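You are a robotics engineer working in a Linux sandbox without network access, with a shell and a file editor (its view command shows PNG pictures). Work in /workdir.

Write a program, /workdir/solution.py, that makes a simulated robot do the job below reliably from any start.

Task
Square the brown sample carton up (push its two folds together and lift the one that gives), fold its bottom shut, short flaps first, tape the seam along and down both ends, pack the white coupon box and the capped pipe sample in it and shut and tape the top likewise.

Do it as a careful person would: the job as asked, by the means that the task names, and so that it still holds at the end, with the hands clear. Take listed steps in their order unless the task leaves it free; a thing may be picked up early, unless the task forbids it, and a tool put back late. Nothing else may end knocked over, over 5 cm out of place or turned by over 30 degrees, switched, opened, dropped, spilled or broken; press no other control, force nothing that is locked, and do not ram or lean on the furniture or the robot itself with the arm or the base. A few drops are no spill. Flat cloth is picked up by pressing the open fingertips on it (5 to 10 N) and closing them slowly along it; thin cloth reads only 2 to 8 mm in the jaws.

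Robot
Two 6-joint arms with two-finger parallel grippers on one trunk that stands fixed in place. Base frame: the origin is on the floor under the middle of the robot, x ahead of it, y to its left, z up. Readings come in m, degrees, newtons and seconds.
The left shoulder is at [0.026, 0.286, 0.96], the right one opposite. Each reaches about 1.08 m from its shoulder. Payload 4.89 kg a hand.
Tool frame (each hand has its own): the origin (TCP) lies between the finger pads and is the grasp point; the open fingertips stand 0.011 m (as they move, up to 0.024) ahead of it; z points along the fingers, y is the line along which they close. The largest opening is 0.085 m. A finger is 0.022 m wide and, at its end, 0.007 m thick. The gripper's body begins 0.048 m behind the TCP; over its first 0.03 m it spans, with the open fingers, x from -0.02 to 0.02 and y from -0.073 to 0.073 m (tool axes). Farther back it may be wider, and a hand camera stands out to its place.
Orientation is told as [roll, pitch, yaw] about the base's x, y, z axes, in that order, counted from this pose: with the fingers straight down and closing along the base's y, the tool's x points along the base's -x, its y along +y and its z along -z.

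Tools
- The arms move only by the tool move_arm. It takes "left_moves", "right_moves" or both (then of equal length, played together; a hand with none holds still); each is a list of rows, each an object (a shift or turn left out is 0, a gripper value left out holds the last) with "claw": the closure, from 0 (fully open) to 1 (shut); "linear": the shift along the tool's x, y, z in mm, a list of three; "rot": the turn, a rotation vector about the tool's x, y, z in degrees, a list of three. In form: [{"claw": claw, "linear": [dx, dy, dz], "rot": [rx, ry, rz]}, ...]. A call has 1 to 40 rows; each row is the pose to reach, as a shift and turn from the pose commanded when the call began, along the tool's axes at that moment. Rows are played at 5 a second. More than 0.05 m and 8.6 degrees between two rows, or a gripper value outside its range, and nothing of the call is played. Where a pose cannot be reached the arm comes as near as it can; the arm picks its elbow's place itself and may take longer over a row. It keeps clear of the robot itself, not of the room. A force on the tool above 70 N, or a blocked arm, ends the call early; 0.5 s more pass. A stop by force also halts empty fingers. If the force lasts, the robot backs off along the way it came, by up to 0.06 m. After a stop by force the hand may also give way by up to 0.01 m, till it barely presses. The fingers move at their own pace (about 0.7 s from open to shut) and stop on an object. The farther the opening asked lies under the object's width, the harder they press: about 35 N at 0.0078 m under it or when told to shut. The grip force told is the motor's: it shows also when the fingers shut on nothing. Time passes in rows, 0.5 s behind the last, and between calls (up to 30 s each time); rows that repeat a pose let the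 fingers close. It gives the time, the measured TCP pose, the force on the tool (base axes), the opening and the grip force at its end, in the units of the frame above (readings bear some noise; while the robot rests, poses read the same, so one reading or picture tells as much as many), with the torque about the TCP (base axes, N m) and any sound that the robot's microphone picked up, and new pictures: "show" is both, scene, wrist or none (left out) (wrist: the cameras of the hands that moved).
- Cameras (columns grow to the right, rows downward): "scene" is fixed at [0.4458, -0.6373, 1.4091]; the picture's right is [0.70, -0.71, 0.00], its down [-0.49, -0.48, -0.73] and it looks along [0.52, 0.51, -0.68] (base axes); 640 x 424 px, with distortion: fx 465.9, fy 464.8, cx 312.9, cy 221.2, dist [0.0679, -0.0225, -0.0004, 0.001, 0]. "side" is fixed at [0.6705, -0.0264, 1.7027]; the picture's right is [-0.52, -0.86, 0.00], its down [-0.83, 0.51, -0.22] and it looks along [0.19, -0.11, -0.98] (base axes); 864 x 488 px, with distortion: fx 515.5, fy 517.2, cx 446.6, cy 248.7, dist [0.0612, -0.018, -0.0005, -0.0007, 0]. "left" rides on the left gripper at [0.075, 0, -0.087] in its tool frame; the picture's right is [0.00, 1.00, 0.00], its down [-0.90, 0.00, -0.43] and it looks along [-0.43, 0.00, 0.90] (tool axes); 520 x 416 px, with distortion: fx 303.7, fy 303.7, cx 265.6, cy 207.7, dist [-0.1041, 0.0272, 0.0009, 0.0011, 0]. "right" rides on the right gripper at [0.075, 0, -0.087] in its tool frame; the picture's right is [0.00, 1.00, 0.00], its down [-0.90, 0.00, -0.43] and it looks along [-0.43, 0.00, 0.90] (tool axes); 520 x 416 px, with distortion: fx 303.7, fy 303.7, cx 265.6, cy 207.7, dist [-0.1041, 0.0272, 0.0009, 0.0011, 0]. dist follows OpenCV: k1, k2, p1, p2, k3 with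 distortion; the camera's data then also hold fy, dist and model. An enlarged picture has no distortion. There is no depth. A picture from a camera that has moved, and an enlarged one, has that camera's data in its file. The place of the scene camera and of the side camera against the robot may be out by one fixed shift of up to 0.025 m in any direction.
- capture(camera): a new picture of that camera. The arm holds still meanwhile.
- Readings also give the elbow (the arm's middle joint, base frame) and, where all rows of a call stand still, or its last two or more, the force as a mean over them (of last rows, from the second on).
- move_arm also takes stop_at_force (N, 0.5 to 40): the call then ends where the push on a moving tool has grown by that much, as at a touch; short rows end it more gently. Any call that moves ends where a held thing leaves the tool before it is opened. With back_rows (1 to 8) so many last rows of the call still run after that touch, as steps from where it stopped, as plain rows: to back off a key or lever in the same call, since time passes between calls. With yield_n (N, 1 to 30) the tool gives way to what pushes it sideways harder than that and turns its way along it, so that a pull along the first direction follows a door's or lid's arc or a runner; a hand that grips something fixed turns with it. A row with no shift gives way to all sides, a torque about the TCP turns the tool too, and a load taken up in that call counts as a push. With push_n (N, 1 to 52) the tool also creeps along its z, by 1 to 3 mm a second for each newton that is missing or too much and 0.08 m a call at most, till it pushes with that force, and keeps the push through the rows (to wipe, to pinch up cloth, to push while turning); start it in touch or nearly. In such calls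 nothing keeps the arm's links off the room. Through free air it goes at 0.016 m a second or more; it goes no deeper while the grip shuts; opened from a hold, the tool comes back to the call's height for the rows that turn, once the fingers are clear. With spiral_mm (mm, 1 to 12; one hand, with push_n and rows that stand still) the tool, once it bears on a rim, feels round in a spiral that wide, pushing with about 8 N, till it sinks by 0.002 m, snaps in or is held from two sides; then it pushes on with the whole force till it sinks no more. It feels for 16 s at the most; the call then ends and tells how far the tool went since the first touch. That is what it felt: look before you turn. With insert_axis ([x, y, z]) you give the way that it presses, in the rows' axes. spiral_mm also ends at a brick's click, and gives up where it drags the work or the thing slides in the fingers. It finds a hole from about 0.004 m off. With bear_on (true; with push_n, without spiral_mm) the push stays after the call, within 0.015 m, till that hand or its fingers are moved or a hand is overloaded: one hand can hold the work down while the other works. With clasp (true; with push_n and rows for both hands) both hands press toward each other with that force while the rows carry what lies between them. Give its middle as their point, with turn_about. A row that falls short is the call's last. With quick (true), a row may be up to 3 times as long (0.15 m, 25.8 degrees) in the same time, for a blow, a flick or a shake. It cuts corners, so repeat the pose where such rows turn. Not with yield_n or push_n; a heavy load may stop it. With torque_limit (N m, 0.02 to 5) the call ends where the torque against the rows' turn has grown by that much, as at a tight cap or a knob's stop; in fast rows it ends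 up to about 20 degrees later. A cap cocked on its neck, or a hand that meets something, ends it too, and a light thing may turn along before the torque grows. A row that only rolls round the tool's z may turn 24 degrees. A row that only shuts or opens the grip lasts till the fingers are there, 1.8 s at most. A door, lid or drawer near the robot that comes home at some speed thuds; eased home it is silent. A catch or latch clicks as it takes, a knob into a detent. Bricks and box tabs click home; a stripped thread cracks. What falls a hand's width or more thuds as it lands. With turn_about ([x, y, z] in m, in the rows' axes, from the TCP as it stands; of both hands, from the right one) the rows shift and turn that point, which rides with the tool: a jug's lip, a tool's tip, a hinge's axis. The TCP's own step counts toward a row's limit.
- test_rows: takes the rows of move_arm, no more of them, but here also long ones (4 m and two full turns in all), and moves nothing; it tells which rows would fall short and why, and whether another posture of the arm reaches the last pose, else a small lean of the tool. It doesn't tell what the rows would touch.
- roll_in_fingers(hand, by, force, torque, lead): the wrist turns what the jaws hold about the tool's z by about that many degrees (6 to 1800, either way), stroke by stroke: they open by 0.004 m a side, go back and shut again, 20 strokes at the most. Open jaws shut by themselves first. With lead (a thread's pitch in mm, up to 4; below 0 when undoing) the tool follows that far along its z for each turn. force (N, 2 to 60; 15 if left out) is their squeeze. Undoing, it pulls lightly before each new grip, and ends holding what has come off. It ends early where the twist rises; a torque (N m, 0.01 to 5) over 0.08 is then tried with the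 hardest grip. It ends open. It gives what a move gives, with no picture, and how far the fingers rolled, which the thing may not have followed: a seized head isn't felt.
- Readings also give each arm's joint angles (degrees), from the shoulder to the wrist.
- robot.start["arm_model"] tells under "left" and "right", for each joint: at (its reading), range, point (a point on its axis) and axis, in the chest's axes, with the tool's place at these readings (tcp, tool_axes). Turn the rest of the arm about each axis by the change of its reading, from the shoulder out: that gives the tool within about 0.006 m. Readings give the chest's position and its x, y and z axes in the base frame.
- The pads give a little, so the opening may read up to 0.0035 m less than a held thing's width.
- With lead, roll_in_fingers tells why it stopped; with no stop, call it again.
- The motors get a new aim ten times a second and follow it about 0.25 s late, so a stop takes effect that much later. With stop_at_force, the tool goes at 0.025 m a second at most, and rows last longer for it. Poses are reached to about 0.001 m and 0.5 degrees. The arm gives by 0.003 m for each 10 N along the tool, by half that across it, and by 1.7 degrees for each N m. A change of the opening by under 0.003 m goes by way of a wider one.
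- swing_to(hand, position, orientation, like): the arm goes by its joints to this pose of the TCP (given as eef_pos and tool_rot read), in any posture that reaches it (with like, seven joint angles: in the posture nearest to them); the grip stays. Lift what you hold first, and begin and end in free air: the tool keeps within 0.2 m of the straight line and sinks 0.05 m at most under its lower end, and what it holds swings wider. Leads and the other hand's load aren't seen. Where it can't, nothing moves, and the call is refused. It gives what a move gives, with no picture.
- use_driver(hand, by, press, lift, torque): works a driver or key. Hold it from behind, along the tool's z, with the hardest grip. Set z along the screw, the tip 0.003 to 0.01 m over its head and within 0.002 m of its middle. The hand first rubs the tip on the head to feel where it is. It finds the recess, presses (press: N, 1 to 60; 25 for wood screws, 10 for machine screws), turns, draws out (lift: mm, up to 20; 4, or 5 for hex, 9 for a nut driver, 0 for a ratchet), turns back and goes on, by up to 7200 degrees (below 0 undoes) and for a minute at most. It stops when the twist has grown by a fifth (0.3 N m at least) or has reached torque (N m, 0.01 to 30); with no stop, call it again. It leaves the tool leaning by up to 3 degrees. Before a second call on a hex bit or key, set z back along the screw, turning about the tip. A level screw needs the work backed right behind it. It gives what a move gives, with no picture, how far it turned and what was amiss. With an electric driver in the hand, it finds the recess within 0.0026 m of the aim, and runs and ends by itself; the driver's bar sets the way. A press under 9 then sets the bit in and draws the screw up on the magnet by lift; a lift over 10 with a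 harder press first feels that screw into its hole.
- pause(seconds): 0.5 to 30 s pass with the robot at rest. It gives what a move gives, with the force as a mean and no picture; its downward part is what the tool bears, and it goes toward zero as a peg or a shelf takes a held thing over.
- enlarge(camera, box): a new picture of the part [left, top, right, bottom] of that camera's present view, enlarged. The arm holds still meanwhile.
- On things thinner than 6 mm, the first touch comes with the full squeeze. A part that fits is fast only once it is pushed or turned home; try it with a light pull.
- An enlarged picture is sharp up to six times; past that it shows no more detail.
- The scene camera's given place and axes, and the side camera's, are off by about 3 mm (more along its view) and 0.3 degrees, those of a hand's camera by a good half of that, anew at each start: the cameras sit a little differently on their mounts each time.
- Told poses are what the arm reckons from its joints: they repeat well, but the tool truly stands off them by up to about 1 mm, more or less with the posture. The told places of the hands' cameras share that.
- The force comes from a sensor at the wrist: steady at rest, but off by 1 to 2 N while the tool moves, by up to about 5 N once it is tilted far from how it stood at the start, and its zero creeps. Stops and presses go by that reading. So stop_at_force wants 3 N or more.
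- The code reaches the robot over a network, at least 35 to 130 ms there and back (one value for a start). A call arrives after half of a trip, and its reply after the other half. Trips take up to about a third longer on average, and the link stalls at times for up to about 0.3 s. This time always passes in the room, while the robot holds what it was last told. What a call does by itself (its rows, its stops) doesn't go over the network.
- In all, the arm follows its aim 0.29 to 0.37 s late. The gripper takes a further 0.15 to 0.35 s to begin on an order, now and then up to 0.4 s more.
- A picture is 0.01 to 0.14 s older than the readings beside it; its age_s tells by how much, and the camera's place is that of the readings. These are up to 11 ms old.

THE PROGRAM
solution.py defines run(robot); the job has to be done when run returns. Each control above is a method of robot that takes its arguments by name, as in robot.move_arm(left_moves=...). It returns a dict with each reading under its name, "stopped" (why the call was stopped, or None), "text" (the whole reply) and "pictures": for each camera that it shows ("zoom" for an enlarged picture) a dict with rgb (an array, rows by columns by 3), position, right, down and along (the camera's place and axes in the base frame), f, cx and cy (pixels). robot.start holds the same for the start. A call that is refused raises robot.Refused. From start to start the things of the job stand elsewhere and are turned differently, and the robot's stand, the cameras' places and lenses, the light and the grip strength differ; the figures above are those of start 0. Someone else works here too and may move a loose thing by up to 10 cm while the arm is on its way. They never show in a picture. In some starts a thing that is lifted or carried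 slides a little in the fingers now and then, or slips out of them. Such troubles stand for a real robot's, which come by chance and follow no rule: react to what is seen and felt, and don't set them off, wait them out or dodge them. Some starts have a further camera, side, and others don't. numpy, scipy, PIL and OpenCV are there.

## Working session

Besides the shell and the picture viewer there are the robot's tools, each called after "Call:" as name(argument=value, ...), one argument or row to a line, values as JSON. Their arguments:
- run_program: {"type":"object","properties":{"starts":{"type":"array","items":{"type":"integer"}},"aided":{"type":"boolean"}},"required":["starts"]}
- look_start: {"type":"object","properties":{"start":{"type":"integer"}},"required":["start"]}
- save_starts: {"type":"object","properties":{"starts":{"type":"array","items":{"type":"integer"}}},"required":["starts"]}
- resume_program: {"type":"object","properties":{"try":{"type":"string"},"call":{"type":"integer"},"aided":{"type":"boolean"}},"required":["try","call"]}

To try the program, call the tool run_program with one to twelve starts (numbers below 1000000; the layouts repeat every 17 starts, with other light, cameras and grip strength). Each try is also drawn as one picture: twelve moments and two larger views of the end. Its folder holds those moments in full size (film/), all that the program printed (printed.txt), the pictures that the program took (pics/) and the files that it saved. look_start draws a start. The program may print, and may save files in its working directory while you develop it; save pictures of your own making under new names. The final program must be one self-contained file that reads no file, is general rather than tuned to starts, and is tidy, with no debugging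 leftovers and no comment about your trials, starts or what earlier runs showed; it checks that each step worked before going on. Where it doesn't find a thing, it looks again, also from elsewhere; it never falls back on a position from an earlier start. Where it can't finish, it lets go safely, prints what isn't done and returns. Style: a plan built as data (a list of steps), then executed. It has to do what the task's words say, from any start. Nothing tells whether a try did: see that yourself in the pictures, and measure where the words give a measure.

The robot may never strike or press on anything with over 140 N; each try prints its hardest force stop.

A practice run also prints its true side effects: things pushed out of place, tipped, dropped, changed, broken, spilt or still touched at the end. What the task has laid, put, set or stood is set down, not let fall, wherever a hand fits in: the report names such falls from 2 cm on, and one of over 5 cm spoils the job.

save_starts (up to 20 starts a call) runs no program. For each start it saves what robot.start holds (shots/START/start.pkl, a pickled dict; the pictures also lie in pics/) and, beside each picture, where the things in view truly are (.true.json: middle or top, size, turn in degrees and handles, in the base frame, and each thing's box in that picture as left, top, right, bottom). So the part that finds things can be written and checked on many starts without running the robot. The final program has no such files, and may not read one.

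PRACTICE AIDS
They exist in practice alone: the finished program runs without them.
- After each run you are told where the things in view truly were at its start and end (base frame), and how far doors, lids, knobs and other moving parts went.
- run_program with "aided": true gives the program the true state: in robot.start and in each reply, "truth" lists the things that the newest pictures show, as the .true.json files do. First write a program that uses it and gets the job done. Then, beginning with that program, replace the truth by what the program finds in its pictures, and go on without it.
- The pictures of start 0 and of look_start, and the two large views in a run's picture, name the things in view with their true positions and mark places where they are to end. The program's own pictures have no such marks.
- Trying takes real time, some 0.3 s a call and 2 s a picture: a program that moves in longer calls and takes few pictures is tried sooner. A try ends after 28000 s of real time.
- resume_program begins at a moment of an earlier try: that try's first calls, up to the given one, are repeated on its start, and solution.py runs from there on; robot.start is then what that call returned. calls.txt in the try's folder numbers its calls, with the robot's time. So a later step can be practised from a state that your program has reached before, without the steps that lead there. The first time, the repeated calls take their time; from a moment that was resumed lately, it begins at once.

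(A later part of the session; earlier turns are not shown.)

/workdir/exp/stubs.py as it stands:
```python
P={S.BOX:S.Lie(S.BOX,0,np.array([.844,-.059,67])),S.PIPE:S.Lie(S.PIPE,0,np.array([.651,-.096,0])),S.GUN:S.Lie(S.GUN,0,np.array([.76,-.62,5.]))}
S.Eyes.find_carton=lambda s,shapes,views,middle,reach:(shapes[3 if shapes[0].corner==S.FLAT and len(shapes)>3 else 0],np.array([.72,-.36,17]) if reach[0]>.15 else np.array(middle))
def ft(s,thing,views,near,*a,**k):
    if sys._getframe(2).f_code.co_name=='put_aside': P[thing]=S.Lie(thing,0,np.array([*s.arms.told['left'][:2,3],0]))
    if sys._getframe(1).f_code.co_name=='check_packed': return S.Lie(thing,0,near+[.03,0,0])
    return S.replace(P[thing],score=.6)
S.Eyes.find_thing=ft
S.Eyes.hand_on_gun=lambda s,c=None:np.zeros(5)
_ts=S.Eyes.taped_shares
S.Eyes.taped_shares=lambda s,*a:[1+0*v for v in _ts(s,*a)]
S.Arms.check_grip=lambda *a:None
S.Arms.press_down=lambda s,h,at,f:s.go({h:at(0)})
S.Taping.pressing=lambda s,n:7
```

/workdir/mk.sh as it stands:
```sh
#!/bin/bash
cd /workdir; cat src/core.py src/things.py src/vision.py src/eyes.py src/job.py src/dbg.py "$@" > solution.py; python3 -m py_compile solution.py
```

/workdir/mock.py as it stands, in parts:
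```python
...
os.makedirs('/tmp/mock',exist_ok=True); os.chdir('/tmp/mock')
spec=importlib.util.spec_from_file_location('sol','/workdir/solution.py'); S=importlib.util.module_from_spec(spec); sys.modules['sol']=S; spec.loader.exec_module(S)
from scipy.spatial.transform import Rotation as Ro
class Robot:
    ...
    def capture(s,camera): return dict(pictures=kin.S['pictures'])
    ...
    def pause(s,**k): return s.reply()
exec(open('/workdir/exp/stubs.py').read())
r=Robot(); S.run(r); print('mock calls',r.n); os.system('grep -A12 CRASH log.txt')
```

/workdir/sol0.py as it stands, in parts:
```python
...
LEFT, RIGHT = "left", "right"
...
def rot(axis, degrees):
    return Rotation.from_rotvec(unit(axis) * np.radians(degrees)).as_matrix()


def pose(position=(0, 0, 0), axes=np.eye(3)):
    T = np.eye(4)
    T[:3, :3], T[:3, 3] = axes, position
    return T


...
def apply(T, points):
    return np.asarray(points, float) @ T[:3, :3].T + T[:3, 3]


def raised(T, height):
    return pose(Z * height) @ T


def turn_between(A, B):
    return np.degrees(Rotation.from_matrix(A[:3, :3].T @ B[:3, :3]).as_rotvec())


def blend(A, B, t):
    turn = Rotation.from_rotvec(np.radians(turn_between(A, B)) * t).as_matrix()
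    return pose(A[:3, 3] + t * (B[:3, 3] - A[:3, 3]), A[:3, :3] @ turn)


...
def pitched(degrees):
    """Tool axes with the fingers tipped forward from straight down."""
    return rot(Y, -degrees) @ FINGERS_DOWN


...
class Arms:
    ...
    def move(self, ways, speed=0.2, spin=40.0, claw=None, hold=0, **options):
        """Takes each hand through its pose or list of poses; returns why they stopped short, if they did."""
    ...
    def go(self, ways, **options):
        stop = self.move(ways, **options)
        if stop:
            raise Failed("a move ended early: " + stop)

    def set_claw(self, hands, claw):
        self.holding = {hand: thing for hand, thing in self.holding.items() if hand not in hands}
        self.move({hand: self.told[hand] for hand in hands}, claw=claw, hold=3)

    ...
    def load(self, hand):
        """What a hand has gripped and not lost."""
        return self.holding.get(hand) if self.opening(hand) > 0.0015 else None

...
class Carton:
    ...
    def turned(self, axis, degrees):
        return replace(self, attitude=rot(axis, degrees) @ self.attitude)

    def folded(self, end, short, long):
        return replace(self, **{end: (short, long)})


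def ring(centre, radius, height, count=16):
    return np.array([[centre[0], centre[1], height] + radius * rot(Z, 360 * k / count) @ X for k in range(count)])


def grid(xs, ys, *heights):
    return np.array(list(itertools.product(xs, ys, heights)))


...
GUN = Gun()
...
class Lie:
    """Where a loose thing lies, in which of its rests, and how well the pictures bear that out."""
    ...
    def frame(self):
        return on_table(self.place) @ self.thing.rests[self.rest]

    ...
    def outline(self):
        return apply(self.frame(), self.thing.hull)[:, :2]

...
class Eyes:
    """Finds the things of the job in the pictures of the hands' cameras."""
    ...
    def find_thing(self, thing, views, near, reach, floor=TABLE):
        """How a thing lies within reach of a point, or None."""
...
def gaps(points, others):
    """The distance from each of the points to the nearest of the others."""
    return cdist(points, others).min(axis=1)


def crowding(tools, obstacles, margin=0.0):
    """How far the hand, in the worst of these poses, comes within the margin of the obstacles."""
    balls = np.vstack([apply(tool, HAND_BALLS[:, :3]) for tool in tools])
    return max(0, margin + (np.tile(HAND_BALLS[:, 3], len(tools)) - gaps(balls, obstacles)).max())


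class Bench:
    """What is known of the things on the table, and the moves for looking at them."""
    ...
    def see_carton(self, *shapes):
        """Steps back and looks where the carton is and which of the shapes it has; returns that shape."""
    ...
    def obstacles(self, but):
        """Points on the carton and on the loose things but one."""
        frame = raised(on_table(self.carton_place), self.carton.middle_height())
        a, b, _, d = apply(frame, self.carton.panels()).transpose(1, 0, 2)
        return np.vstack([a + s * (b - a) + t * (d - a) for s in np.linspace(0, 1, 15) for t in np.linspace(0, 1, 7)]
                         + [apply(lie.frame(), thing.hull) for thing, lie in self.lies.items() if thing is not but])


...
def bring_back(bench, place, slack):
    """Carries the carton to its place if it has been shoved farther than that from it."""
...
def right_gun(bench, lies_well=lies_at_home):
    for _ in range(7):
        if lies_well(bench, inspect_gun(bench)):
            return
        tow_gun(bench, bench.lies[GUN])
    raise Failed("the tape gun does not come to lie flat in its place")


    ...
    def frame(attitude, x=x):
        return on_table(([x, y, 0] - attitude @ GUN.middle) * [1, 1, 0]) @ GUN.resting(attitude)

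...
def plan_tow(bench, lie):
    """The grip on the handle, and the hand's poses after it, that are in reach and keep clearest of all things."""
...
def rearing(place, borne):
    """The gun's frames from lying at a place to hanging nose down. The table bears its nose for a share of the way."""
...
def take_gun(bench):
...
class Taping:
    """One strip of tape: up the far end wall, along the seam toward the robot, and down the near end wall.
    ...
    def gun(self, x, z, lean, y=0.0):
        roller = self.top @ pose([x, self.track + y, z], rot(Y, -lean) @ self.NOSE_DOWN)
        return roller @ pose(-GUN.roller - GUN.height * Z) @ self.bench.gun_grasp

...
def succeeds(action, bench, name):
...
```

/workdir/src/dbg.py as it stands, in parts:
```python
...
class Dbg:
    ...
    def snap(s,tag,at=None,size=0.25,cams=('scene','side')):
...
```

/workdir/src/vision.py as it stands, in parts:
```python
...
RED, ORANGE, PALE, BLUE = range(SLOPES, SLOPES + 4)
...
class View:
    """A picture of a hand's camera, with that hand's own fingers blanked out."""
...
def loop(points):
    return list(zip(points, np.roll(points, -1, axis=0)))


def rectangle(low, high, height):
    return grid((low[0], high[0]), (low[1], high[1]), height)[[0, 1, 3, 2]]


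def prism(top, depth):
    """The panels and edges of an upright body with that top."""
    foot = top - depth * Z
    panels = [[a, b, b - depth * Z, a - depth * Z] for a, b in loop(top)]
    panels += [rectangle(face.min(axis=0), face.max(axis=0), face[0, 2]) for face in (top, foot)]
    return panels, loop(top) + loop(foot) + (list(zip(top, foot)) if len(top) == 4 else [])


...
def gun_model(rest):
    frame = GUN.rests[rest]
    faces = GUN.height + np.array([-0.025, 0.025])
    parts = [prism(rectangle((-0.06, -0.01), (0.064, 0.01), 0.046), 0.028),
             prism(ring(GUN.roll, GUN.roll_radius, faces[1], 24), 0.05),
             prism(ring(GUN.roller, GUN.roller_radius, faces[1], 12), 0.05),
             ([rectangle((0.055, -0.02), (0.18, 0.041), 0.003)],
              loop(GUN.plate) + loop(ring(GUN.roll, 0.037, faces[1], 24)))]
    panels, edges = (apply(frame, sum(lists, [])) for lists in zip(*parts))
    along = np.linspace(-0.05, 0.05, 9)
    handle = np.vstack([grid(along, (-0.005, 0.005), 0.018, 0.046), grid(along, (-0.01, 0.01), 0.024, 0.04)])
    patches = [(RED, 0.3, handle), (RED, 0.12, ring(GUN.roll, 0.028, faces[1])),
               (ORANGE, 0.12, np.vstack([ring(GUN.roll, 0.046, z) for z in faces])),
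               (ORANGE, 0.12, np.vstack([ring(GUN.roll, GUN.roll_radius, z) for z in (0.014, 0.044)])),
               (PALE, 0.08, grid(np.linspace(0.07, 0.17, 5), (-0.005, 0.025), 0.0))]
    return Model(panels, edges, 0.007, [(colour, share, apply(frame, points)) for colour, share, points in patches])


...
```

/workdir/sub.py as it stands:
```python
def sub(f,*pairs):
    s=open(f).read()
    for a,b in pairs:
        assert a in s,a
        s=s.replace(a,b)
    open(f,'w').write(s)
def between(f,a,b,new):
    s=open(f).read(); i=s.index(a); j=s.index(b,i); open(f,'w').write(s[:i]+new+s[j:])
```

View /workdir/v/a.png

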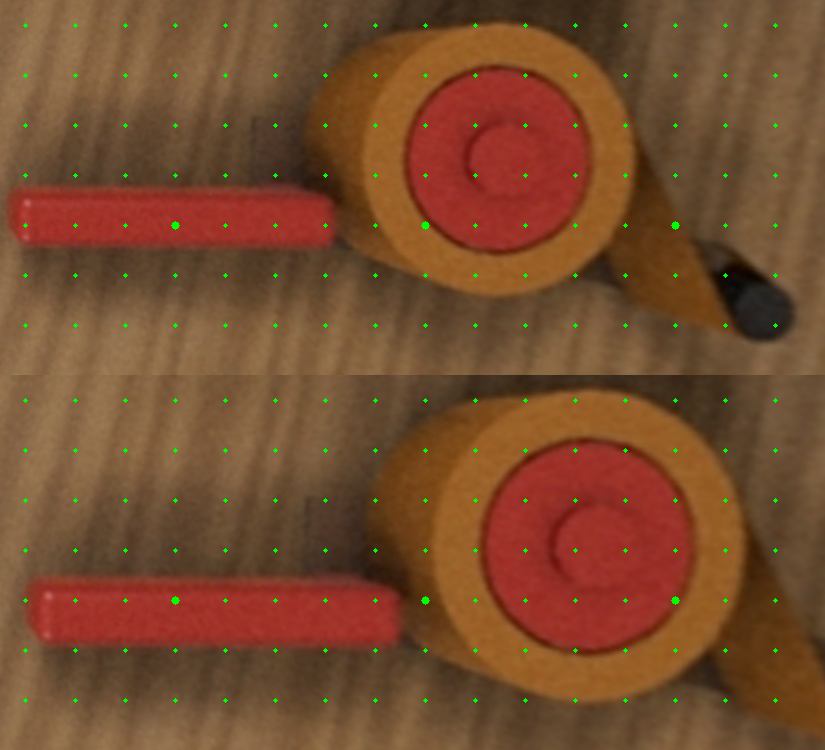

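```bash
cd /workdir; cat > e.py <<'E'
from sub import *
sub('src/vision.py',
("""    parts = [prism(rectangle((-0.06""","""    strip = np.array([(0.177, 0.051, faces[0]), (0.225, -0.038, faces[0]),
                      (0.225, -0.038, faces[1]), (0.177, 0.051, faces[1])])
    parts = [([strip], loop(strip)[::2]),
             prism(rectangle((-0.06"""),
("""    patches = [(RED, 0.3, handle), (RED, 0.12, ring(GUN.roll, 0.028, faces[1])),
""","""    patches = [(RED, 0.3, handle), (RED, -0.1, grid((-0.075, -0.09), [0], 0.032)),
               (RED, 0.12, ring(GUN.roll, 0.028, faces[1])), (ORANGE, 0.06, np.linspace(*strip[:2], 6) + 0.025 * Z),
"""))
E
python3 e.py; cat src/{core,things,vision,eyes,job}.py > sol0.py; cp old/final_049.py solold.py; nproc
cat > reg.py <<'E'
import os; os.environ['OMP_NUM_THREADS']=os.environ['OPENBLAS_NUM_THREADS']='1'
import sys,glob,pickle,cv2,numpy as np,sol0,solold,time
from multiprocessing import Pool
cv2.setNumThreads(1); np.set_printoptions(precision=2,suppress=True,linewidth=200)
N={'pipe sample':'capped pipe sample','tape gun':'red tape gun','coupon box':'white coupon box'}
def views(S,f,r):
    out=[]
    for k in r['views']:
        q=pickle.load(open(f[:-7]+'%03d.pkl'%k,'rb'))
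        for p in q['pics'].values():
            p=dict(p); p['rgb']=cv2.imdecode(p['rgb'],1); out.append(S.View(p,p['tool'],p['opening']))
    return out
def one(f):
    r=pickle.load(open(f,'rb')); t=r['truth'].get(N[r['kind']]); o=[]
    for S in (solold,sol0):
        th={x.name:x for x in(S.GUN,S.PIPE,S.BOX)}[r['kind']]; t0=time.time()
        l=S.Eyes(None,None).find_thing(th,views(S,f,r),*r['args'])
        o.append((l.rest,l.score,np.linalg.norm(S.apply(l.frame(),S.GUN.middle if th is S.GUN else np.zeros(3))-t['centre'])*1000,time.time()-t0) if l else (-1,0,np.nan,time.time()-t0))
    return f,r['kind'],t['tilt'],len(r['views']),r['args'][1],np.array(o)
if __name__=='__main__':
    fs=[]; rng=np.random.default_rng(0)
    for f in sorted(glob.glob('runs/03[6-9]*/look*.pkl')+glob.glob('runs/04[0-2]*/look*.pkl')):
        r=pickle.load(open(f,'rb'))
        if r.get('kind') in N and N[r['kind']] in r['truth'] and 'views' in r and len(r['args'])>1:
            t=r['truth'][N[r['kind']]]
            if rng.random()<(0.6 if r['kind']=='tape gun' and t['tilt']>20 else 0.04 if 'box' in r['kind'] else 0.13): fs.append(f)
    print(len(fs)); res=Pool(4).map(one,fs,1)
    for kind in N:
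        A=np.array([o for f,k,tilt,n,reach,o in res if k==kind and (tilt<20 or k!='tape gun')]); print(kind,len(A),'median',np.nanmedian(A,axis=0)[:,1:].ravel())
    for f,k,tilt,n,reach,o in res:
        if (k=='tape gun' and tilt>20) or o[0,0]!=o[1,0] or abs(o[0,2]-o[1,2])>2: print(f[5:-4],k[:4],tilt,n,reach,o[:,:3].ravel(),'%.0fs'%o[1,3])
E
timeout 570 python3 reg.py
```

```text
2
79
pipe sample 25 median [0.68 2.24 1.75 0.68 2.24 1.75]
tape gun 46 median [0.61 2.2  3.56 0.64 2.   3.64]
coupon box 5 median [0.6  2.   2.05 0.6  2.   2.03]
036_start6/look005 tape 90 3 0.08 [1.   0.41 2.73 3.   0.48 2.73] 49s
038_start12/look038 tape 176 3 0.08 [2.   0.53 2.05 1.   0.51 2.05] 54s
038_start12/look049 tape 90 3 0.08 [1.   0.44 2.44 3.   0.52 2.77] 49s
040_start11/look012 pipe 0 1 0.11 [0.   0.68 4.24 0.   0.69 2.24] 2s
041_start22/look010 pipe 0 1 0.11 [0.   0.67 3.   0.   0.68 0.  ] 2s
```

```bash
cd /workdir
cat > exp/drops.py <<'E'
TRIALS=5; LAST=9
def gun_truth(R):
    R.capture(camera='scene'); t=R.truth.get('red tape gun'); c=R.truth.get('brown sample carton')
    return t and (t['centre'],t['yaw'],t['tilt'],t['handles'][0][2]),'carton',c['centre'],c['yaw']
_tow=tow_gun
def tow_gun(bench,lie):
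    R=bench.arms.robot; R.p('>> tow',lie.rest,lie.place,*gun_truth(R)); _tow(bench,lie)
def BEFORE(bench,R,k):
    if k!=8: return
    rng=np.random.default_rng(int(abs(bench.gun_home[1])*1e6)); arms=bench.arms
    for trial in range(TRIALS):
        def drop(bench):
            bring_back(bench, bench.taping_spot, 0.025)
            take_gun(bench); s=Taping(bench); A=arms.told[RIGHT]; kind=(0,1,2,1,3)[trial%5]; u=rng.random()
            far=s.gun(s.WALL+.015,-.047,8,s.ASIDE)
            if kind==0: T=[rearing(bench.gun_home,0.3)[int(9+u*9.9)]@GUN.grasp]
            if kind==1: T=[blend(A,far,u)]
            if kind==2: T=[blend(s.gun(-.02,-.04,22,s.ASIDE-.06),A,u*.5)]
            if kind==3: T=[far,blend(far,s.gun(s.WALL+.015,-.047,8),u*.6)]
            if kind<3: T[-1]=T[-1]@pose(axes=rot(Y,rng.uniform(-12,12)))
            arms.go({RIGHT:T},speed=0.12,hold=1); arms.set_claw([RIGHT],0.6); arms.move({RIGHT:raised(arms.told[RIGHT],.05)@pose(-.04*Z)},hold=6)
            R.p('>>>> DROP',trial,kind,round(u,2))
        succeeds(drop,bench,'drop'); succeeds(let_go,bench,'let go'); succeeds(lambda b:b.see_carton(),bench,'see')
        R.p('>> fell',*gun_truth(R)); R.snap('fell%d'%trial,cams=('scene',))
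        if bench.carton_place is None: return
        for n in range(4):
            ok=succeeds(lambda b:right_gun(b,lies_ready),bench,'right')
            if ok: break
            succeeds(let_go,bench,'let go'); succeeds(lambda b:b.see_carton(),bench,'see')
        bench.see_carton(); R.p('>> result',ok,*gun_truth(R))
        if not ok: raise RuntimeError('not recovered')
E
./mk.sh exp/debug.py; python3 mock.py | tail -3; ./mk.sh exp/debug.py exp/drops.py; echo "gun_truth=lambda R:()" > /tmp/x.py; ./mk.sh exp/debug.py exp/drops.py /tmp/x.py; python3 mock.py | tail;  ./mk.sh exp/debug.py exp/drops.py
cat > t6.py <<'E'
import sys; src=open('mock.py').read().split("exec(open")[0].replace('/workdir/solution.py','/workdir/sol0.py'); exec(src)
import time
rng=np.random.default_rng(1); np.set_printoptions(precision=2,suppress=True)
for n in range(30):
    r=Robot(); b=S.Bench(r); b.gun_home=np.array([.74,rng.choice([-.34,-.47,-.65]),10]); b.carton=S.replace(b.carton,corner=90.).turned(S.Y,90).turned(S.Z,-90).folded('bottom',90,50); b.carton_place=np.array([.725,-.05,0])
    rest=int(rng.choice([0,1,2,3,3,6,10])); yaw=rng.uniform(-180,180)
    while 1:
        lie=S.Lie(S.GUN,rest,np.array([rng.uniform(.62,1.0),rng.uniform(b.gun_home[1]-.1,-.1),yaw]))
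        if S.gaps(lie.outline(),b.obstacles(None)[:,:2]).min()>.005 and .62<S.apply(lie.frame(),S.GUN.middle)[0]<.95: break
    b.view_of=None; b.arms.go({'right':S.pose([.65,-.4,1.06],S.pitched(8))}); cnt=[0]; tr=r.test_rows
    def t2(**k): cnt[0]+=1; return tr(**k)
    r.test_rows=t2; t0=time.time()
    try:
        g,P=S.plan_tow(b,lie); print(rest,lie.place,'tests',cnt[0],'n',len(P),'turn %.0f'%np.linalg.norm(S.turn_between(g,P[9])),'crowd %.3f'%S.crowding([g,*P],b.obstacles(None)),'%.0fs'%(time.time()-t0))
    except S.Failed as e: print(rest,lie.place,e)
E
timeout 400 python3 t6.py
```

```text
  reach right ['stand_up', 'go', 'move'] [ 0.5803 -0.2576  0.7921] 0.016
('DONE',)
mock calls 288
  reach right ['stand_up', 'go', 'move'] [ 0.5803 -0.2576  0.7921] 0.016
  reach right ['succeeds', 'drop', 'move'] [ 0.8026 -0.5667  1.0605] 2.534
  reach right ['let_go', 'set_claw', 'move'] [ 0.8026 -0.5667  1.0605] 2.534
  reach right ['let_go', 'lift_clear', 'move'] [ 0.8026 -0.5667  1.0605] 2.534
  reach right ['withdraw', 'lift_clear', 'move'] [ 0.8026 -0.5667  1.0605] 2.534
('DONE',)
mock calls 255
3 [  0.74  -0.37 162.17] tests 2 n 10 turn 120 crowd 0.000 0s
6 [  0.83  -0.43 -32.69] tests 1 n 20 turn 8 crowd 0.000 0s
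6 [ 0.75 -0.24 13.73] tests 1 n 20 turn 39 crowd 0.000 0s
2 [  0.67  -0.3  -16.74] tests 1 n 20 turn 77 crowd 0.000 0s
1 [  0.91  -0.57 -85.57] tests 1 n 20 turn 61 crowd 0.000 0s
3 [  0.99  -0.23 173.07] tests 12 n 10 turn 120 crowd 0.000 0s
3 [  0.82  -0.4  -80.32] tests 1 n 20 turn 55 crowd 0.000 0s
3 [ 0.79 -0.54 99.61] tests 1 n 10 turn 120 crowd 0.000 0s
3 [  0.85  -0.45 126.95] tests 1 n 10 turn 120 crowd 0.000 0s
6 [ 0.81 -0.22  3.42] tests 1 n 20 turn 28 crowd 0.000 0s
1 [  0.69  -0.41 115.07] tests 1 n 10 turn 120 crowd 0.000 0s
6 [  0.72  -0.44 130.06] tests 1 n 10 turn 120 crowd 0.000 0s
3 [ 0.94 -0.57 79.17] tests 1 n 20 turn 104 crowd 0.000 0s
1 [ 0.84 -0.56 50.16] tests 1 n 20 turn 75 crowd 0.000 0s
3 [  0.87  -0.45 150.87] tests 1 n 10 turn 120 crowd 0.000 0s
6 [   0.94   -0.71 -103.8 ] tests 7 n 20 turn 79 crowd 0.000 0s
6 [   0.76   -0.54 -120.78] tests 1 n 20 turn 96 crowd 0.000 0s
3 [   0.77   -0.44 -115.71] tests 1 n 20 turn 91 crowd 0.000 0s
1 [  0.66  -0.27 -28.37] tests 1 n 20 turn 3 crowd 0.000 0s
2 [ 0.87 -0.47 81.11] tests 1 n 20 turn 21 crowd 0.000 0s
10 [ 0.93 -0.53 47.57] tests 1 n 20 turn 73 crowd 0.000 0s
3 [   0.72   -0.7  -109.33] tests 1 n 20 turn 84 crowd 0.000 0s
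1 [ 0.89 -0.67 94.73] tests 1 n 20 turn 120 crowd 0.000 0s
2 [  0.87  -0.28 -28.47] tests 1 n 20 turn 88 crowd 0.000 0s
3 [  0.9   -0.32 122.29] tests 1 n 10 turn 120 crowd 0.000 0s
3 [  0.66  -0.37 -47.63] tests 1 n 20 turn 23 crowd 0.000 0s
1 [  0.74  -0.3  -66.91] tests 1 n 20 turn 42 crowd 0.000 0s
10 [ 0.7  -0.39 98.88] tests 1 n 10 turn 120 crowd 0.000 0s
3 [  0.82  -0.65 102.63] tests 1 n 10 turn 120 crowd 0.000 0s
10 [  0.67  -0.19 -35.41] tests 1 n 20 turn 10 crowd 0.000 0s
```

Call:
run_program(
  starts=[31,33,20,21],
  aided=true,
)

```text
start 31: the program ran to its end; ended at 1469 s after 481 calls; force stops 0; side effects: none; picture: runs/055_start31/film.png
truly, at the start (base frame, m): brown sample carton middle [0.815, 0.071, 0.742], turned -84.0 degrees; white coupon box middle [0.946, 0.244, 0.756], turned 60.0 degrees; brown sample carton inside top [0.771, 0.067, 0.818], turned -84.0 degrees; capped pipe sample middle [0.801, 0.246, 0.762], turned 120.0 degrees; brown sample carton back bottom flap middle [0.741, -0.087, 0.751], turned to 0.0 degrees (shut 90.0, open 0.0); brown sample carton right bottom flap middle [0.749, -0.121, 0.744], turned to -0.0 degrees (shut 90.0, open 0.0); brown sample carton front bottom flap middle [0.727, 0.063, 0.742], turned to 0.0 degrees (shut 90.0, open 0.0); brown sample carton left bottom flap middle [0.727, 0.098, 0.748], turned to 0.0 degrees (shut 90.0, open 0.0); brown sample carton back wall middle [0.83, -0.078, 0.751], turned to 178.0 degrees (shut 90.0, open 0.0); brown sample carton left wall middle [0.812, 0.106, 0.748], turned to 2.0 degrees (shut 90.0, open 0.0); red tape gun middle [0.824, -0.308, 0.769], turned 11.0 degrees
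truly, at the end (base frame, m): brown sample carton middle [0.724, 0.05, 0.866], turned -176.0 degrees; white coupon box middle [0.806, 0.304, 0.756], turned 0.0 degrees; brown sample carton inside top [0.73, -0.026, 0.911], turned -176.0 degrees; capped pipe sample middle [0.684, 0.304, 0.762], turned 130.0 degrees; brown sample carton back bottom flap middle [0.727, -0.075, 0.943], turned to 47.8 degrees (shut 90.0, open 0.0); brown sample carton right bottom flap middle [0.653, -0.034, 0.912], turned to 91.2 degrees (shut 90.0, open 0.0); brown sample carton front bottom flap middle [0.726, 0.022, 0.943], turned to 47.7 degrees (shut 90.0, open 0.0); brown sample carton back wall middle [0.729, -0.104, 0.866], turned to 92.6 degrees (shut 90.0, open 0.0); brown sample carton right wall middle [0.615, -0.035, 0.866], turned to 87.4 degrees (shut 90.0, open 0.0); brown sample carton left bottom flap middle [0.8, -0.02, 0.911], turned to 92.9 degrees (shut 90.0, open 0.0); brown sample carton left wall middle [0.838, -0.019, 0.866], turned to 87.4 degrees (shut 90.0, open 0.0); brown sample carton right top flap middle [0.615, -0.035, 0.782], turned to -0.1 degrees (shut 90.0, open 0.0); red tape gun middle [0.661, -0.17, 0.769], turned -165.0 degrees; brown sample carton back top flap middle [0.729, -0.103, 0.778], turned to 1.0 degrees (shut 90.0, open 0.0); brown sample carton front top flap middle [0.724, 0.05, 0.778], turned to 0.4 degrees (shut 90.0, open 0.0); brown sample carton left top flap middle [0.838, -0.019, 0.782], turned to 0.1 degrees (shut 90.0, open 0.0)
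truly, parts that move: brown sample carton back bottom flap turns from 90 (shut) to 0 (open) degrees: 0 at the start, 0 to 90.4 on the way, 47.8 at the end; brown sample carton right bottom flap turns from 90 (shut) to 0 (open) degrees: -0 at the start, -0.9 to 168.2 on the way, 91.2 at the end; brown sample carton front bottom flap turns from 90 (shut) to 0 (open) degrees: 0 at the start, -0.5 to 90.4 on the way, 47.7 at the end; brown sample carton left bottom flap turns from 90 (shut) to 0 (open) degrees: 0 at the start, -3.2 to 170.7 on the way, 92.9 at the end; brown sample carton back wall turns from 90 (shut) to 0 (open) degrees: 178 at the start, 45 to 178 on the way, 92.6 at the end; brown sample carton left wall turns from 90 (shut) to 0 (open) degrees: 2 at the start, 2 to 135 on the way, 87.4 at the end; brown sample carton left top flap turns from 90 (shut) to 0 (open) degrees: 0 at the start, 0 to 0.1 on the way, 0.1 at the end; brown sample carton front top flap turns from 90 (shut) to 0 (open) degrees: 0 at the start, 0 to 2.7 on the way, 0.4 at the end
("Trouble at 'right': a move ended early: the pose is out of reach",)
("Trouble at 'right': towing the gun ended early: stopped in row 6 (right hand): the force on the tool changed
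("Trouble at 'right': the tape gun is nowhere in sight",)
("Trouble at 'right': the tape gun is nowhere in sight",)
("Trouble at 'right': the tape gun is nowhere in sight",)
("Trouble at 'right': the tape gun is nowhere in sight",)
('CRASH',)

start 33: the program ran to its end; ended at 1154 s after 506 calls; force stops 0; side effects: none; picture: runs/055_start33/film.png
truly, at the start (base frame, m): brown sample carton middle [0.762, 0.065, 0.742], turned -68.0 degrees; white coupon box middle [0.812, 0.238, 0.756], turned 10.0 degrees; brown sample carton inside top [0.721, 0.049, 0.818], turned -68.0 degrees; capped pipe sample middle [0.707, 0.239, 0.762], turned -34.0 degrees; brown sample carton back bottom flap middle [0.735, -0.107, 0.751], turned to 0.0 degrees (shut 90.0, open 0.0); brown sample carton front bottom flap middle [0.68, 0.032, 0.742], turned to 0.0 degrees (shut 90.0, open 0.0); brown sample carton left bottom flap middle [0.67, 0.067, 0.748], turned to 0.0 degrees (shut 90.0, open 0.0); brown sample carton back wall middle [0.818, -0.074, 0.751], turned to 178.0 degrees (shut 90.0, open 0.0); brown sample carton left wall middle [0.749, 0.098, 0.748], turned to 2.0 degrees (shut 90.0, open 0.0); brown sample carton left top flap middle [0.828, 0.129, 0.748], turned to 0.0 degrees (shut 90.0, open 0.0)
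truly, at the end (base frame, m): brown sample carton middle [0.723, 0.049, 0.866], turned -178.0 degrees; white coupon box middle [0.812, 0.238, 0.756], turned 10.0 degrees; brown sample carton inside top [0.726, -0.028, 0.911], turned -178.0 degrees; capped pipe sample middle [0.707, 0.239, 0.762], turned -34.0 degrees; brown sample carton front bottom flap middle [0.725, 0.011, 0.917], turned to 90.4 degrees (shut 90.0, open 0.0); brown sample carton back bottom flap middle [0.722, -0.067, 0.917], turned to 90.2 degrees (shut 90.0, open 0.0); brown sample carton right bottom flap middle [0.65, -0.032, 0.912], turned to 91.8 degrees (shut 90.0, open 0.0); brown sample carton back wall middle [0.723, -0.105, 0.866], turned to 92.2 degrees (shut 90.0, open 0.0); brown sample carton left bottom flap middle [0.797, -0.024, 0.912], turned to 92.5 degrees (shut 90.0, open 0.0); brown sample carton right wall middle [0.612, -0.032, 0.866], turned to 87.8 degrees (shut 90.0, open 0.0); brown sample carton left wall middle [0.835, -0.024, 0.866], turned to 87.8 degrees (shut 90.0, open 0.0); brown sample carton front top flap middle [0.723, 0.048, 0.778], turned to 1.9 degrees (shut 90.0, open 0.0); brown sample carton back top flap middle [0.723, -0.105, 0.778], turned to -0.4 degrees (shut 90.0, open 0.0); brown sample carton right top flap middle [0.611, -0.032, 0.782], turned to -0.4 degrees (shut 90.0, open 0.0)
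truly, parts that move: brown sample carton back bottom flap turns from 90 (shut) to 0 (open) degrees: 0 at the start, 0 to 90.4 on the way, 90.2 at the end; brown sample carton front bottom flap turns from 90 (shut) to 0 (open) degrees: 0 at the start, -1.2 to 90.4 on the way, 90.4 at the end; brown sample carton left bottom flap turns from 90 (shut) to 0 (open) degrees: 0 at the start, -3.4 to 170.6 on the way, 92.5 at the end; brown sample carton back wall turns from 90 (shut) to 0 (open) degrees: 178 at the start, 45 to 178 on the way, 92.2 at the end; brown sample carton left wall turns from 90 (shut) to 0 (open) degrees: 2 at the start, 2 to 135 on the way, 87.8 at the end; brown sample carton left top flap turns from 90 (shut) to 0 (open) degrees: 0 at the start, 0 to 1 on the way, 0.8 at the end; brown sample carton front top flap turns from 90 (shut) to 0 (open) degrees: 0 at the start, 0 to 3.3 on the way, 1.9 at the end; brown sample carton back top flap turns from 90 (shut) to 0 (open) degrees: 0 at the start, -0.4 to 2.6 on the way, -0.4 at the end
('DONE',)

start 20: the program ran to its end; ended at 1140 s after 426 calls; force stops 0; side effects: tape gun on the floor; picture: runs/055_start20/film.png
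truly, at the start (base frame, m): brown sample carton middle [0.701, -0.291, 0.742], turned -73.0 degrees; white coupon box middle [0.844, -0.059, 0.756], turned 67.0 degrees; brown sample carton inside top [0.658, -0.304, 0.818], turned -73.0 degrees; capped pipe sample middle [0.651, -0.096, 0.762], turned -170.0 degrees; brown sample carton back bottom flap middle [0.66, -0.461, 0.751], turned to 0.0 degrees (shut 90.0, open 0.0); brown sample carton right bottom flap middle [0.674, -0.493, 0.744], turned to -0.0 degrees (shut 90.0, open 0.0); brown sample carton back wall middle [0.745, -0.434, 0.751], turned to 178.0 degrees (shut 90.0, open 0.0); brown sample carton right wall middle [0.755, -0.468, 0.744], turned to 2.0 degrees (shut 90.0, open 0.0); brown sample carton front bottom flap middle [0.616, -0.317, 0.742], turned to 0.0 degrees (shut 90.0, open 0.0); brown sample carton left bottom flap middle [0.609, -0.283, 0.748], turned to 0.0 degrees (shut 90.0, open 0.0); brown sample carton back top flap middle [0.83, -0.408, 0.751], turned to 0.0 degrees (shut 90.0, open 0.0); brown sample carton right top flap middle [0.836, -0.443, 0.744], turned to -0.0 degrees (shut 90.0, open 0.0); brown sample carton left wall middle [0.69, -0.258, 0.748], turned to 2.0 degrees (shut 90.0, open 0.0); brown sample carton front top flap middle [0.785, -0.265, 0.742], turned to 0.0 degrees (shut 90.0, open 0.0); brown sample carton left top flap middle [0.771, -0.233, 0.748], turned to 0.0 degrees (shut 90.0, open 0.0); red tape gun middle [0.817, -0.669, 0.769], turned 16.0 degrees
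truly, at the end (base frame, m): brown sample carton middle [0.726, 0.03, 0.866], turned 178.0 degrees; white coupon box middle [0.681, 0.196, 0.756], turned 0.0 degrees; brown sample carton inside top [0.724, -0.047, 0.911], turned 178.0 degrees; capped pipe sample middle [0.804, 0.195, 0.762], turned -159.0 degrees; brown sample carton front bottom flap middle [0.726, 0.002, 0.943], turned to 47.9 degrees (shut 90.0, open 0.0); brown sample carton back bottom flap middle [0.719, -0.095, 0.943], turned to 48.0 degrees (shut 90.0, open 0.0); brown sample carton right bottom flap middle [0.649, -0.046, 0.912], turned to 91.3 degrees (shut 90.0, open 0.0); brown sample carton back wall middle [0.718, -0.123, 0.866], turned to 91.6 degrees (shut 90.0, open 0.0); brown sample carton right wall middle [0.61, -0.044, 0.866], turned to 88.4 degrees (shut 90.0, open 0.0); brown sample carton left bottom flap middle [0.796, -0.048, 0.911], turned to 92.8 degrees (shut 90.0, open 0.0); brown sample carton left wall middle [0.834, -0.05, 0.866], turned to 88.4 degrees (shut 90.0, open 0.0); brown sample carton front top flap middle [0.726, 0.029, 0.778], turned to 0.9 degrees (shut 90.0, open 0.0); brown sample carton back top flap middle [0.718, -0.123, 0.778], turned to 0.7 degrees (shut 90.0, open 0.0); brown sample carton right top flap middle [0.61, -0.043, 0.782], turned to 0.0 degrees (shut 90.0, open 0.0)
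truly, parts that move: brown sample carton back bottom flap turns from 90 (shut) to 0 (open) degrees: 0 at the start, 0 to 90.4 on the way, 48 at the end; brown sample carton right bottom flap turns from 90 (shut) to 0 (open) degrees: -0 at the start, -0.3 to 168.5 on the way, 91.3 at the end; brown sample carton back wall turns from 90 (shut) to 0 (open) degrees: 178 at the start, 45 to 178 on the way, 91.6 at the end; brown sample carton right wall turns from 90 (shut) to 0 (open) degrees: 2 at the start, 2 to 135 on the way, 88.4 at the end; brown sample carton front bottom flap turns from 90 (shut) to 0 (open) degrees: 0 at the start, -0.2 to 90.4 on the way, 47.9 at the end; brown sample carton left bottom flap turns from 90 (shut) to 0 (open) degrees: 0 at the start, -2.7 to 170.9 on the way, 92.8 at the end; brown sample carton back top flap turns from 90 (shut) to 0 (open) degrees: 0 at the start, 0 to 4.2 on the way, 0.7 at the end; brown sample carton right top flap turns from 90 (shut) to 0 (open) degrees: -0 at the start, -0 to -0 on the way, 0 at the end
("Trouble at 'right': the right fingers stand 0.0000 m apart, not 0.0340 m",)
("Trouble at 'right': the right fingers stand 0.0000 m apart, not 0.0340 m",)
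("Trouble at 'right': the right fingers stand 0.0000 m apart, not 0.0340 m",)
("Trouble at 'right': the right fingers stand 0.0000 m apart, not 0.0340 m",)
('CRASH',)

start 21: the program ran to its end; ended at 1499 s after 795 calls; force stops 0; side effects: none; picture: runs/055_start21/film.png
truly, at the start (base frame, m): brown sample carton middle [0.857, -0.057, 0.742], turned -83.0 degrees; white coupon box middle [0.998, 0.248, 0.756], turned -28.0 degrees; brown sample carton inside top [0.813, -0.062, 0.818], turned -83.0 degrees; capped pipe sample middle [0.815, 0.23, 0.762], turned -21.0 degrees; brown sample carton back bottom flap middle [0.787, -0.216, 0.751], turned to 0.0 degrees (shut 90.0, open 0.0); brown sample carton front bottom flap middle [0.769, -0.067, 0.742], turned to 0.0 degrees (shut 90.0, open 0.0); brown sample carton left bottom flap middle [0.768, -0.032, 0.748], turned to 0.0 degrees (shut 90.0, open 0.0); brown sample carton back wall middle [0.875, -0.205, 0.751], turned to 178.0 degrees (shut 90.0, open 0.0); red tape gun middle [0.844, -0.395, 0.769], turned -12.0 degrees; brown sample carton left wall middle [0.853, -0.022, 0.748], turned to 2.0 degrees (shut 90.0, open 0.0)
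truly, at the end (base frame, m): brown sample carton middle [0.727, 0.031, 0.866], turned -180.0 degrees; white coupon box middle [0.685, 0.202, 0.756], turned 0.0 degrees; brown sample carton inside top [0.728, -0.046, 0.911], turned -180.0 degrees; capped pipe sample middle [0.815, 0.23, 0.762], turned -21.0 degrees; brown sample carton back bottom flap middle [0.722, -0.095, 0.943], turned to 47.9 degrees (shut 90.0, open 0.0); brown sample carton front bottom flap middle [0.727, 0.002, 0.943], turned to 47.8 degrees (shut 90.0, open 0.0); brown sample carton right bottom flap middle [0.651, -0.048, 0.913], turned to 90.6 degrees (shut 90.0, open 0.0); brown sample carton back wall middle [0.722, -0.123, 0.866], turned to 92.6 degrees (shut 90.0, open 0.0); brown sample carton right wall middle [0.613, -0.047, 0.866], turned to 87.4 degrees (shut 90.0, open 0.0); brown sample carton left bottom flap middle [0.798, -0.044, 0.911], turned to 92.8 degrees (shut 90.0, open 0.0); brown sample carton left wall middle [0.836, -0.046, 0.866], turned to 87.4 degrees (shut 90.0, open 0.0); brown sample carton back top flap middle [0.722, -0.123, 0.778], turned to 0.6 degrees (shut 90.0, open 0.0); brown sample carton front top flap middle [0.727, 0.03, 0.778], turned to 1.3 degrees (shut 90.0, open 0.0); brown sample carton right top flap middle [0.613, -0.047, 0.782], turned to -0.0 degrees (shut 90.0, open 0.0)
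truly, parts that move: brown sample carton back bottom flap turns from 90 (shut) to 0 (open) degrees: 0 at the start, 0 to 90.3 on the way, 47.9 at the end; brown sample carton front bottom flap turns from 90 (shut) to 0 (open) degrees: 0 at the start, -0.7 to 90.4 on the way, 47.8 at the end; brown sample carton left bottom flap turns from 90 (shut) to 0 (open) degrees: 0 at the start, -1.5 to 170.9 on the way, 92.8 at the end; brown sample carton back wall turns from 90 (shut) to 0 (open) degrees: 178 at the start, 45 to 178 on the way, 92.6 at the end; brown sample carton left wall turns from 90 (shut) to 0 (open) degrees: 2 at the start, 2 to 135 on the way, 87.4 at the end; brown sample carton right bottom flap turns from 90 (shut) to 0 (open) degrees: -0 at the start, -0 to 167.4 on the way, 90.6 at the end; brown sample carton left top flap turns from 90 (shut) to 0 (open) degrees: 0 at the start, 0 to 0 on the way, 0 at the end; brown sample carton front top flap turns from 90 (shut) to 0 (open) degrees: 0 at the start, 0 to 2 on the way, 1.3 at the end
("Trouble at 'right': towing the gun ended early: stopped in row 5 (right hand): the force on the tool changed
("Trouble at 'right': the fallen tape gun is out of reach",)
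("Trouble at 'right': the fallen tape gun is out of reach",)
("Trouble at 'right': the fallen tape gun is out of reach",)
("Trouble at 'right': the fallen tape gun is out of reach",)
('CRASH',)
```

```bash
cd /workdir; for d in runs/055*; do echo $d; grep -E '^(>>|!!|CRASH)' $d/log.txt | sed 's/, /,/g; s/0\././g; s/  */ /g' | cut -c1-150; done
```

```text
runs/055_start20
>>>> DROP 0 0 .01
>> fell ([.703,-.643,.769],-32.0,0,.769) carton [.726,.03,.866] 178.0
>> result True ([.703,-.643,.769],-32.0,0,.769) carton [.726,.03,.866] 178.0
>>>> DROP 1 1 .19
>> fell ([.83,-.408,.769],14.0,0,.769) carton [.726,.03,.866] 178.0
>> tow 0 [ .911 -.455 139.5628] ([.83,-.408,.769],14.0,0,.769) carton [.726,.03,.866] 178.0
>> result True ([.774,-.649,.769],19.0,0,.769) carton [.726,.03,.866] 178.0
>>>> DROP 2 2 .9
>> fell ([.743,-.37,.984],-33.0,82,1.07) carton [.726,.03,.866] 178.0
>> tow 8 [ 1.039 -.483 2.8094] ([.743,-.37,.984],-33.0,82,1.07) carton [.726,.03,.866] 178.0
!! Trouble at 'right': the right fingers stand .0000 m apart,not .0340 m
>> tow 8 [ 1.04 -.482 2.4973] ([.743,-.37,.984],-33.0,82,1.07) carton [.726,.03,.866] 178.0
!! Trouble at 'right': the right fingers stand .0000 m apart,not .0340 m
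>> tow 8 [ 1.041 -.484 3.1216] ([.743,-.37,.984],-33.0,82,1.07) carton [.726,.03,.866] 178.0
!! Trouble at 'right': the right fingers stand .0000 m apart,not .0340 m
>> tow 8 [ .997 -.488 3.7459] ([.743,-.37,.984],-33.0,82,1.07) carton [.726,.03,.866] 178.0
!! Trouble at 'right': the right fingers stand .0000 m apart,not .0340 m
>> result False ([.743,-.37,.984],-33.0,82,1.07) carton [.726,.03,.866] 178.0
CRASH Traceback (most recent call last):
!! CRASH
runs/055_start21
>>>> DROP 0 0 .99
>> fell ([.726,-.463,.767],-171.0,176,.761) carton [.728,.029,.866] 18.0
>> tow 1 [ .825 -.468 -17.749] ([.726,-.463,.767],-171.0,176,.761) carton [.728,.029,.866] 18.0
!! Trouble at 'right': towing the gun ended early: stopped in row 5 (right hand): the force on the tool changed by as much as was asked; the commanded
>> tow 1 [ .8464 -.374 -17.749 ] ([.747,-.369,.767],-171.0,176,.761) carton [.728,.029,.866] 18.0
>> tow 1 [ .7436 -.2887 -5.8992] ([.786,-.372,.767],-51.0,176,.761) carton [.728,.029,.866] 18.0
>> tow 0 [ .715 -.548 56.4826] ([.749,-.46,.769],57.0,0,.769) carton [.728,.029,.866] 18.0
>> result True ([.847,-.397,.769],-12.0,0,.769) carton [.728,.029,.866] 18.0
>>>> DROP 1 1 .13
>> fell ([.794,-.28,.769],16.0,0,.769) carton [.728,.029,.866] 18.0
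>> tow 0 [ .89 -.296 16.1835] ([.794,-.28,.769],16.0,0,.769) carton [.728,.029,.866] 18.0
>> result True ([.781,-.367,.769],4.0,0,.769) carton [.728,.029,.866] 18.0
>>>> DROP 2 2 .72
>> fell ([.751,-.279,.789],-176.0,90,.772) carton [.728,.029,.866] 18.0
>> tow 3 [ .845 -.243 -175.45 ] ([.751,-.279,.789],-176.0,90,.772) carton [.728,.029,.866] 18.0
>> tow 3 [ .7077 -.3109 -55.3013] ([.781,-.369,.789],-56.0,90,.772) carton [.728,.029,.866] 18.0
>> result True ([.767,-.384,.769],-42.0,0,.769) carton [.728,.029,.866] 18.0
>>>> DROP 3 1 .86
>> fell ([.91,-.179,.789],-163.0,90,.772) carton [.728,.029,.866] 18.0
>> tow 3 [ .991 -.125 -162.283] ([.91,-.179,.789],-163.0,90,.772) carton [.728,.029,.866] 18.0
>> tow 3 [ .695 -.33 -41.1468] ([.781,-.367,.789],-43.0,90,.772) carton [.728,.029,.866] 18.0
>> result True ([.768,-.382,.769],-42.0,0,.769) carton [.728,.029,.866] 18.0
>>>> DROP 4 3 .37
>> fell ([.974,-.067,.769],-129.0,0,.769) carton [.727,.031,.866] -18.0
>> tow 0 [ 1.021 .014 -128.8042] ([.974,-.067,.769],-129.0,0,.769) carton [.727,.031,.866] -18.0
!! Trouble at 'right': the fallen tape gun is out of reach
>> tow 0 [ 1.021 .015 -128.5054] ([.974,-.067,.769],-129.0,0,.769) carton [.727,.031,.866] -18.0
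!! Trouble at 'right': the fallen tape gun is out of reach
>> tow 0 [ 1.02 .015 -128.5054] ([.974,-.067,.769],-129.0,0,.769) carton [.727,.031,.866] -18.0
!! Trouble at 'right': the fallen tape gun is out of reach
>> tow 0 [ 1.021 .015 -128.2065] ([.974,-.067,.769],-129.0,0,.769) carton [.727,.031,.866] -18.0
!! Trouble at 'right': the fallen tape gun is out of reach
>> result False ([.974,-.067,.769],-129.0,0,.769) carton [.727,.031,.866] -18.0
CRASH Traceback (most recent call last):
!! CRASH
runs/055_start31
>>>> DROP 0 0 .66
>> fell ([.747,-.258,.789],-106.0,90,.772) carton [.727,.046,.866] -177.0
>> tow 3 [ .743 -.162 -105.3358] ([.747,-.258,.789],-106.0,90,.772) carton [.727,.046,.866] -177.0
!! Trouble at 'right': a move ended early: the pose is out of reach
>> tow 0 [ .7057 -.2952 -53.793 ] ([.775,-.358,.769],-54.0,0,.769) carton [.727,.046,.866] -177.0
>> result True ([.823,-.311,.769],1.0,0,.769) carton [.727,.046,.866] -177.0
>>>> DROP 1 1 .64
>> fell ([.718,-.278,.767],148.0,176,.761) carton [.727,.046,.866] -177.0
>> tow 1 [ .789 -.344 148.5546] ([.718,-.278,.767],148.0,176,.761) carton [.727,.046,.866] -177.0
!! Trouble at 'right': towing the gun ended early: stopped in row 6 (right hand): the force on the tool changed by as much as was asked; the commanded
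>> tow 1 [ .844 -.4195 147.6668] ([.774,-.352,.767],148.0,176,.761) carton [.727,.046,.866] -177.0
>> tow 1 [ .6862 -.3805 28.1129] ([.778,-.35,.767],28.0,176,.761) carton [.727,.046,.866] -177.0
>> tow 3 [ .6207 -.3685 -1.2044] ([.717,-.355,.787],-12.0,90,.766) carton [.727,.046,.866] -177.0
>> result True ([.775,-.357,.769],-43.0,0,.769) carton [.727,.046,.866] -177.0
>>>> DROP 2 2 .34
>> fell ([.661,-.17,.769],-165.0,0,.769) carton [.724,.05,.866] -176.0
!! Trouble at 'right': the tape gun is nowhere in sight
!! Trouble at 'right': the tape gun is nowhere in sight
!! Trouble at 'right': the tape gun is nowhere in sight
!! Trouble at 'right': the tape gun is nowhere in sight
>> result False ([.661,-.17,.769],-165.0,0,.769) carton [.724,.05,.866] -176.0
CRASH Traceback (most recent call last):
!! CRASH
runs/055_start33
>>>> DROP 0 0 .02
>> fell ([.744,-.454,.769],-1.0,0,.769) carton [.729,.028,.866] 18.0
>> result True ([.744,-.454,.769],-1.0,0,.769) carton [.729,.028,.866] 18.0
>>>> DROP 1 1 .37
>> fell ([.701,-.243,.769],-175.0,0,.769) carton [.729,.028,.866] 18.0
>> tow 0 [ .793 -.221 -175.7237] ([.701,-.243,.769],-175.0,0,.769) carton [.729,.028,.866] 18.0
>> tow 0 [ .7142 -.3045 -55.8849] ([.781,-.37,.769],-56.0,0,.769) carton [.729,.028,.866] 18.0
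>> result True ([.826,-.394,.769],-3.0,0,.769) carton [.729,.028,.866] 18.0
>>>> DROP 2 2 .24
>> fell ([.691,-.163,.769],-167.0,0,.769) carton [.716,.072,.866] -164.0
>> tow 0 [ .779 -.128 -167.6547] ([.691,-.163,.769],-167.0,0,.769) carton [.716,.072,.866] -164.0
>> result True ([.774,-.349,.769],-48.0,0,.769) carton [.716,.072,.866] -164.0
>>>> DROP 3 1 .46
>> fell ([.703,-.174,.769],173.0,0,.769) carton [.728,.041,.866] 18.0
>> tow 0 [ .798 -.17 173.3329] ([.703,-.174,.769],173.0,0,.769) carton [.728,.041,.866] 18.0
>> tow 0 [ .7393 -.4461 5.5056] ([.786,-.363,.769],51.0,0,.769) carton [.728,.041,.866] 18.0
>> result True ([.827,-.395,.769],-3.0,0,.769) carton [.728,.041,.866] 18.0
>>>> DROP 4 3 .32
>> fell ([.902,-.09,.769],-132.0,0,.769) carton [.724,.047,.866] -178.0
>> tow 0 [ .952 -.014 -132.0916] ([.902,-.09,.769],-132.0,0,.769) carton [.724,.047,.866] -178.0
>> result True ([.777,-.351,.769],-12.0,0,.769) carton [.724,.047,.866] -178.0
!! DONE
```

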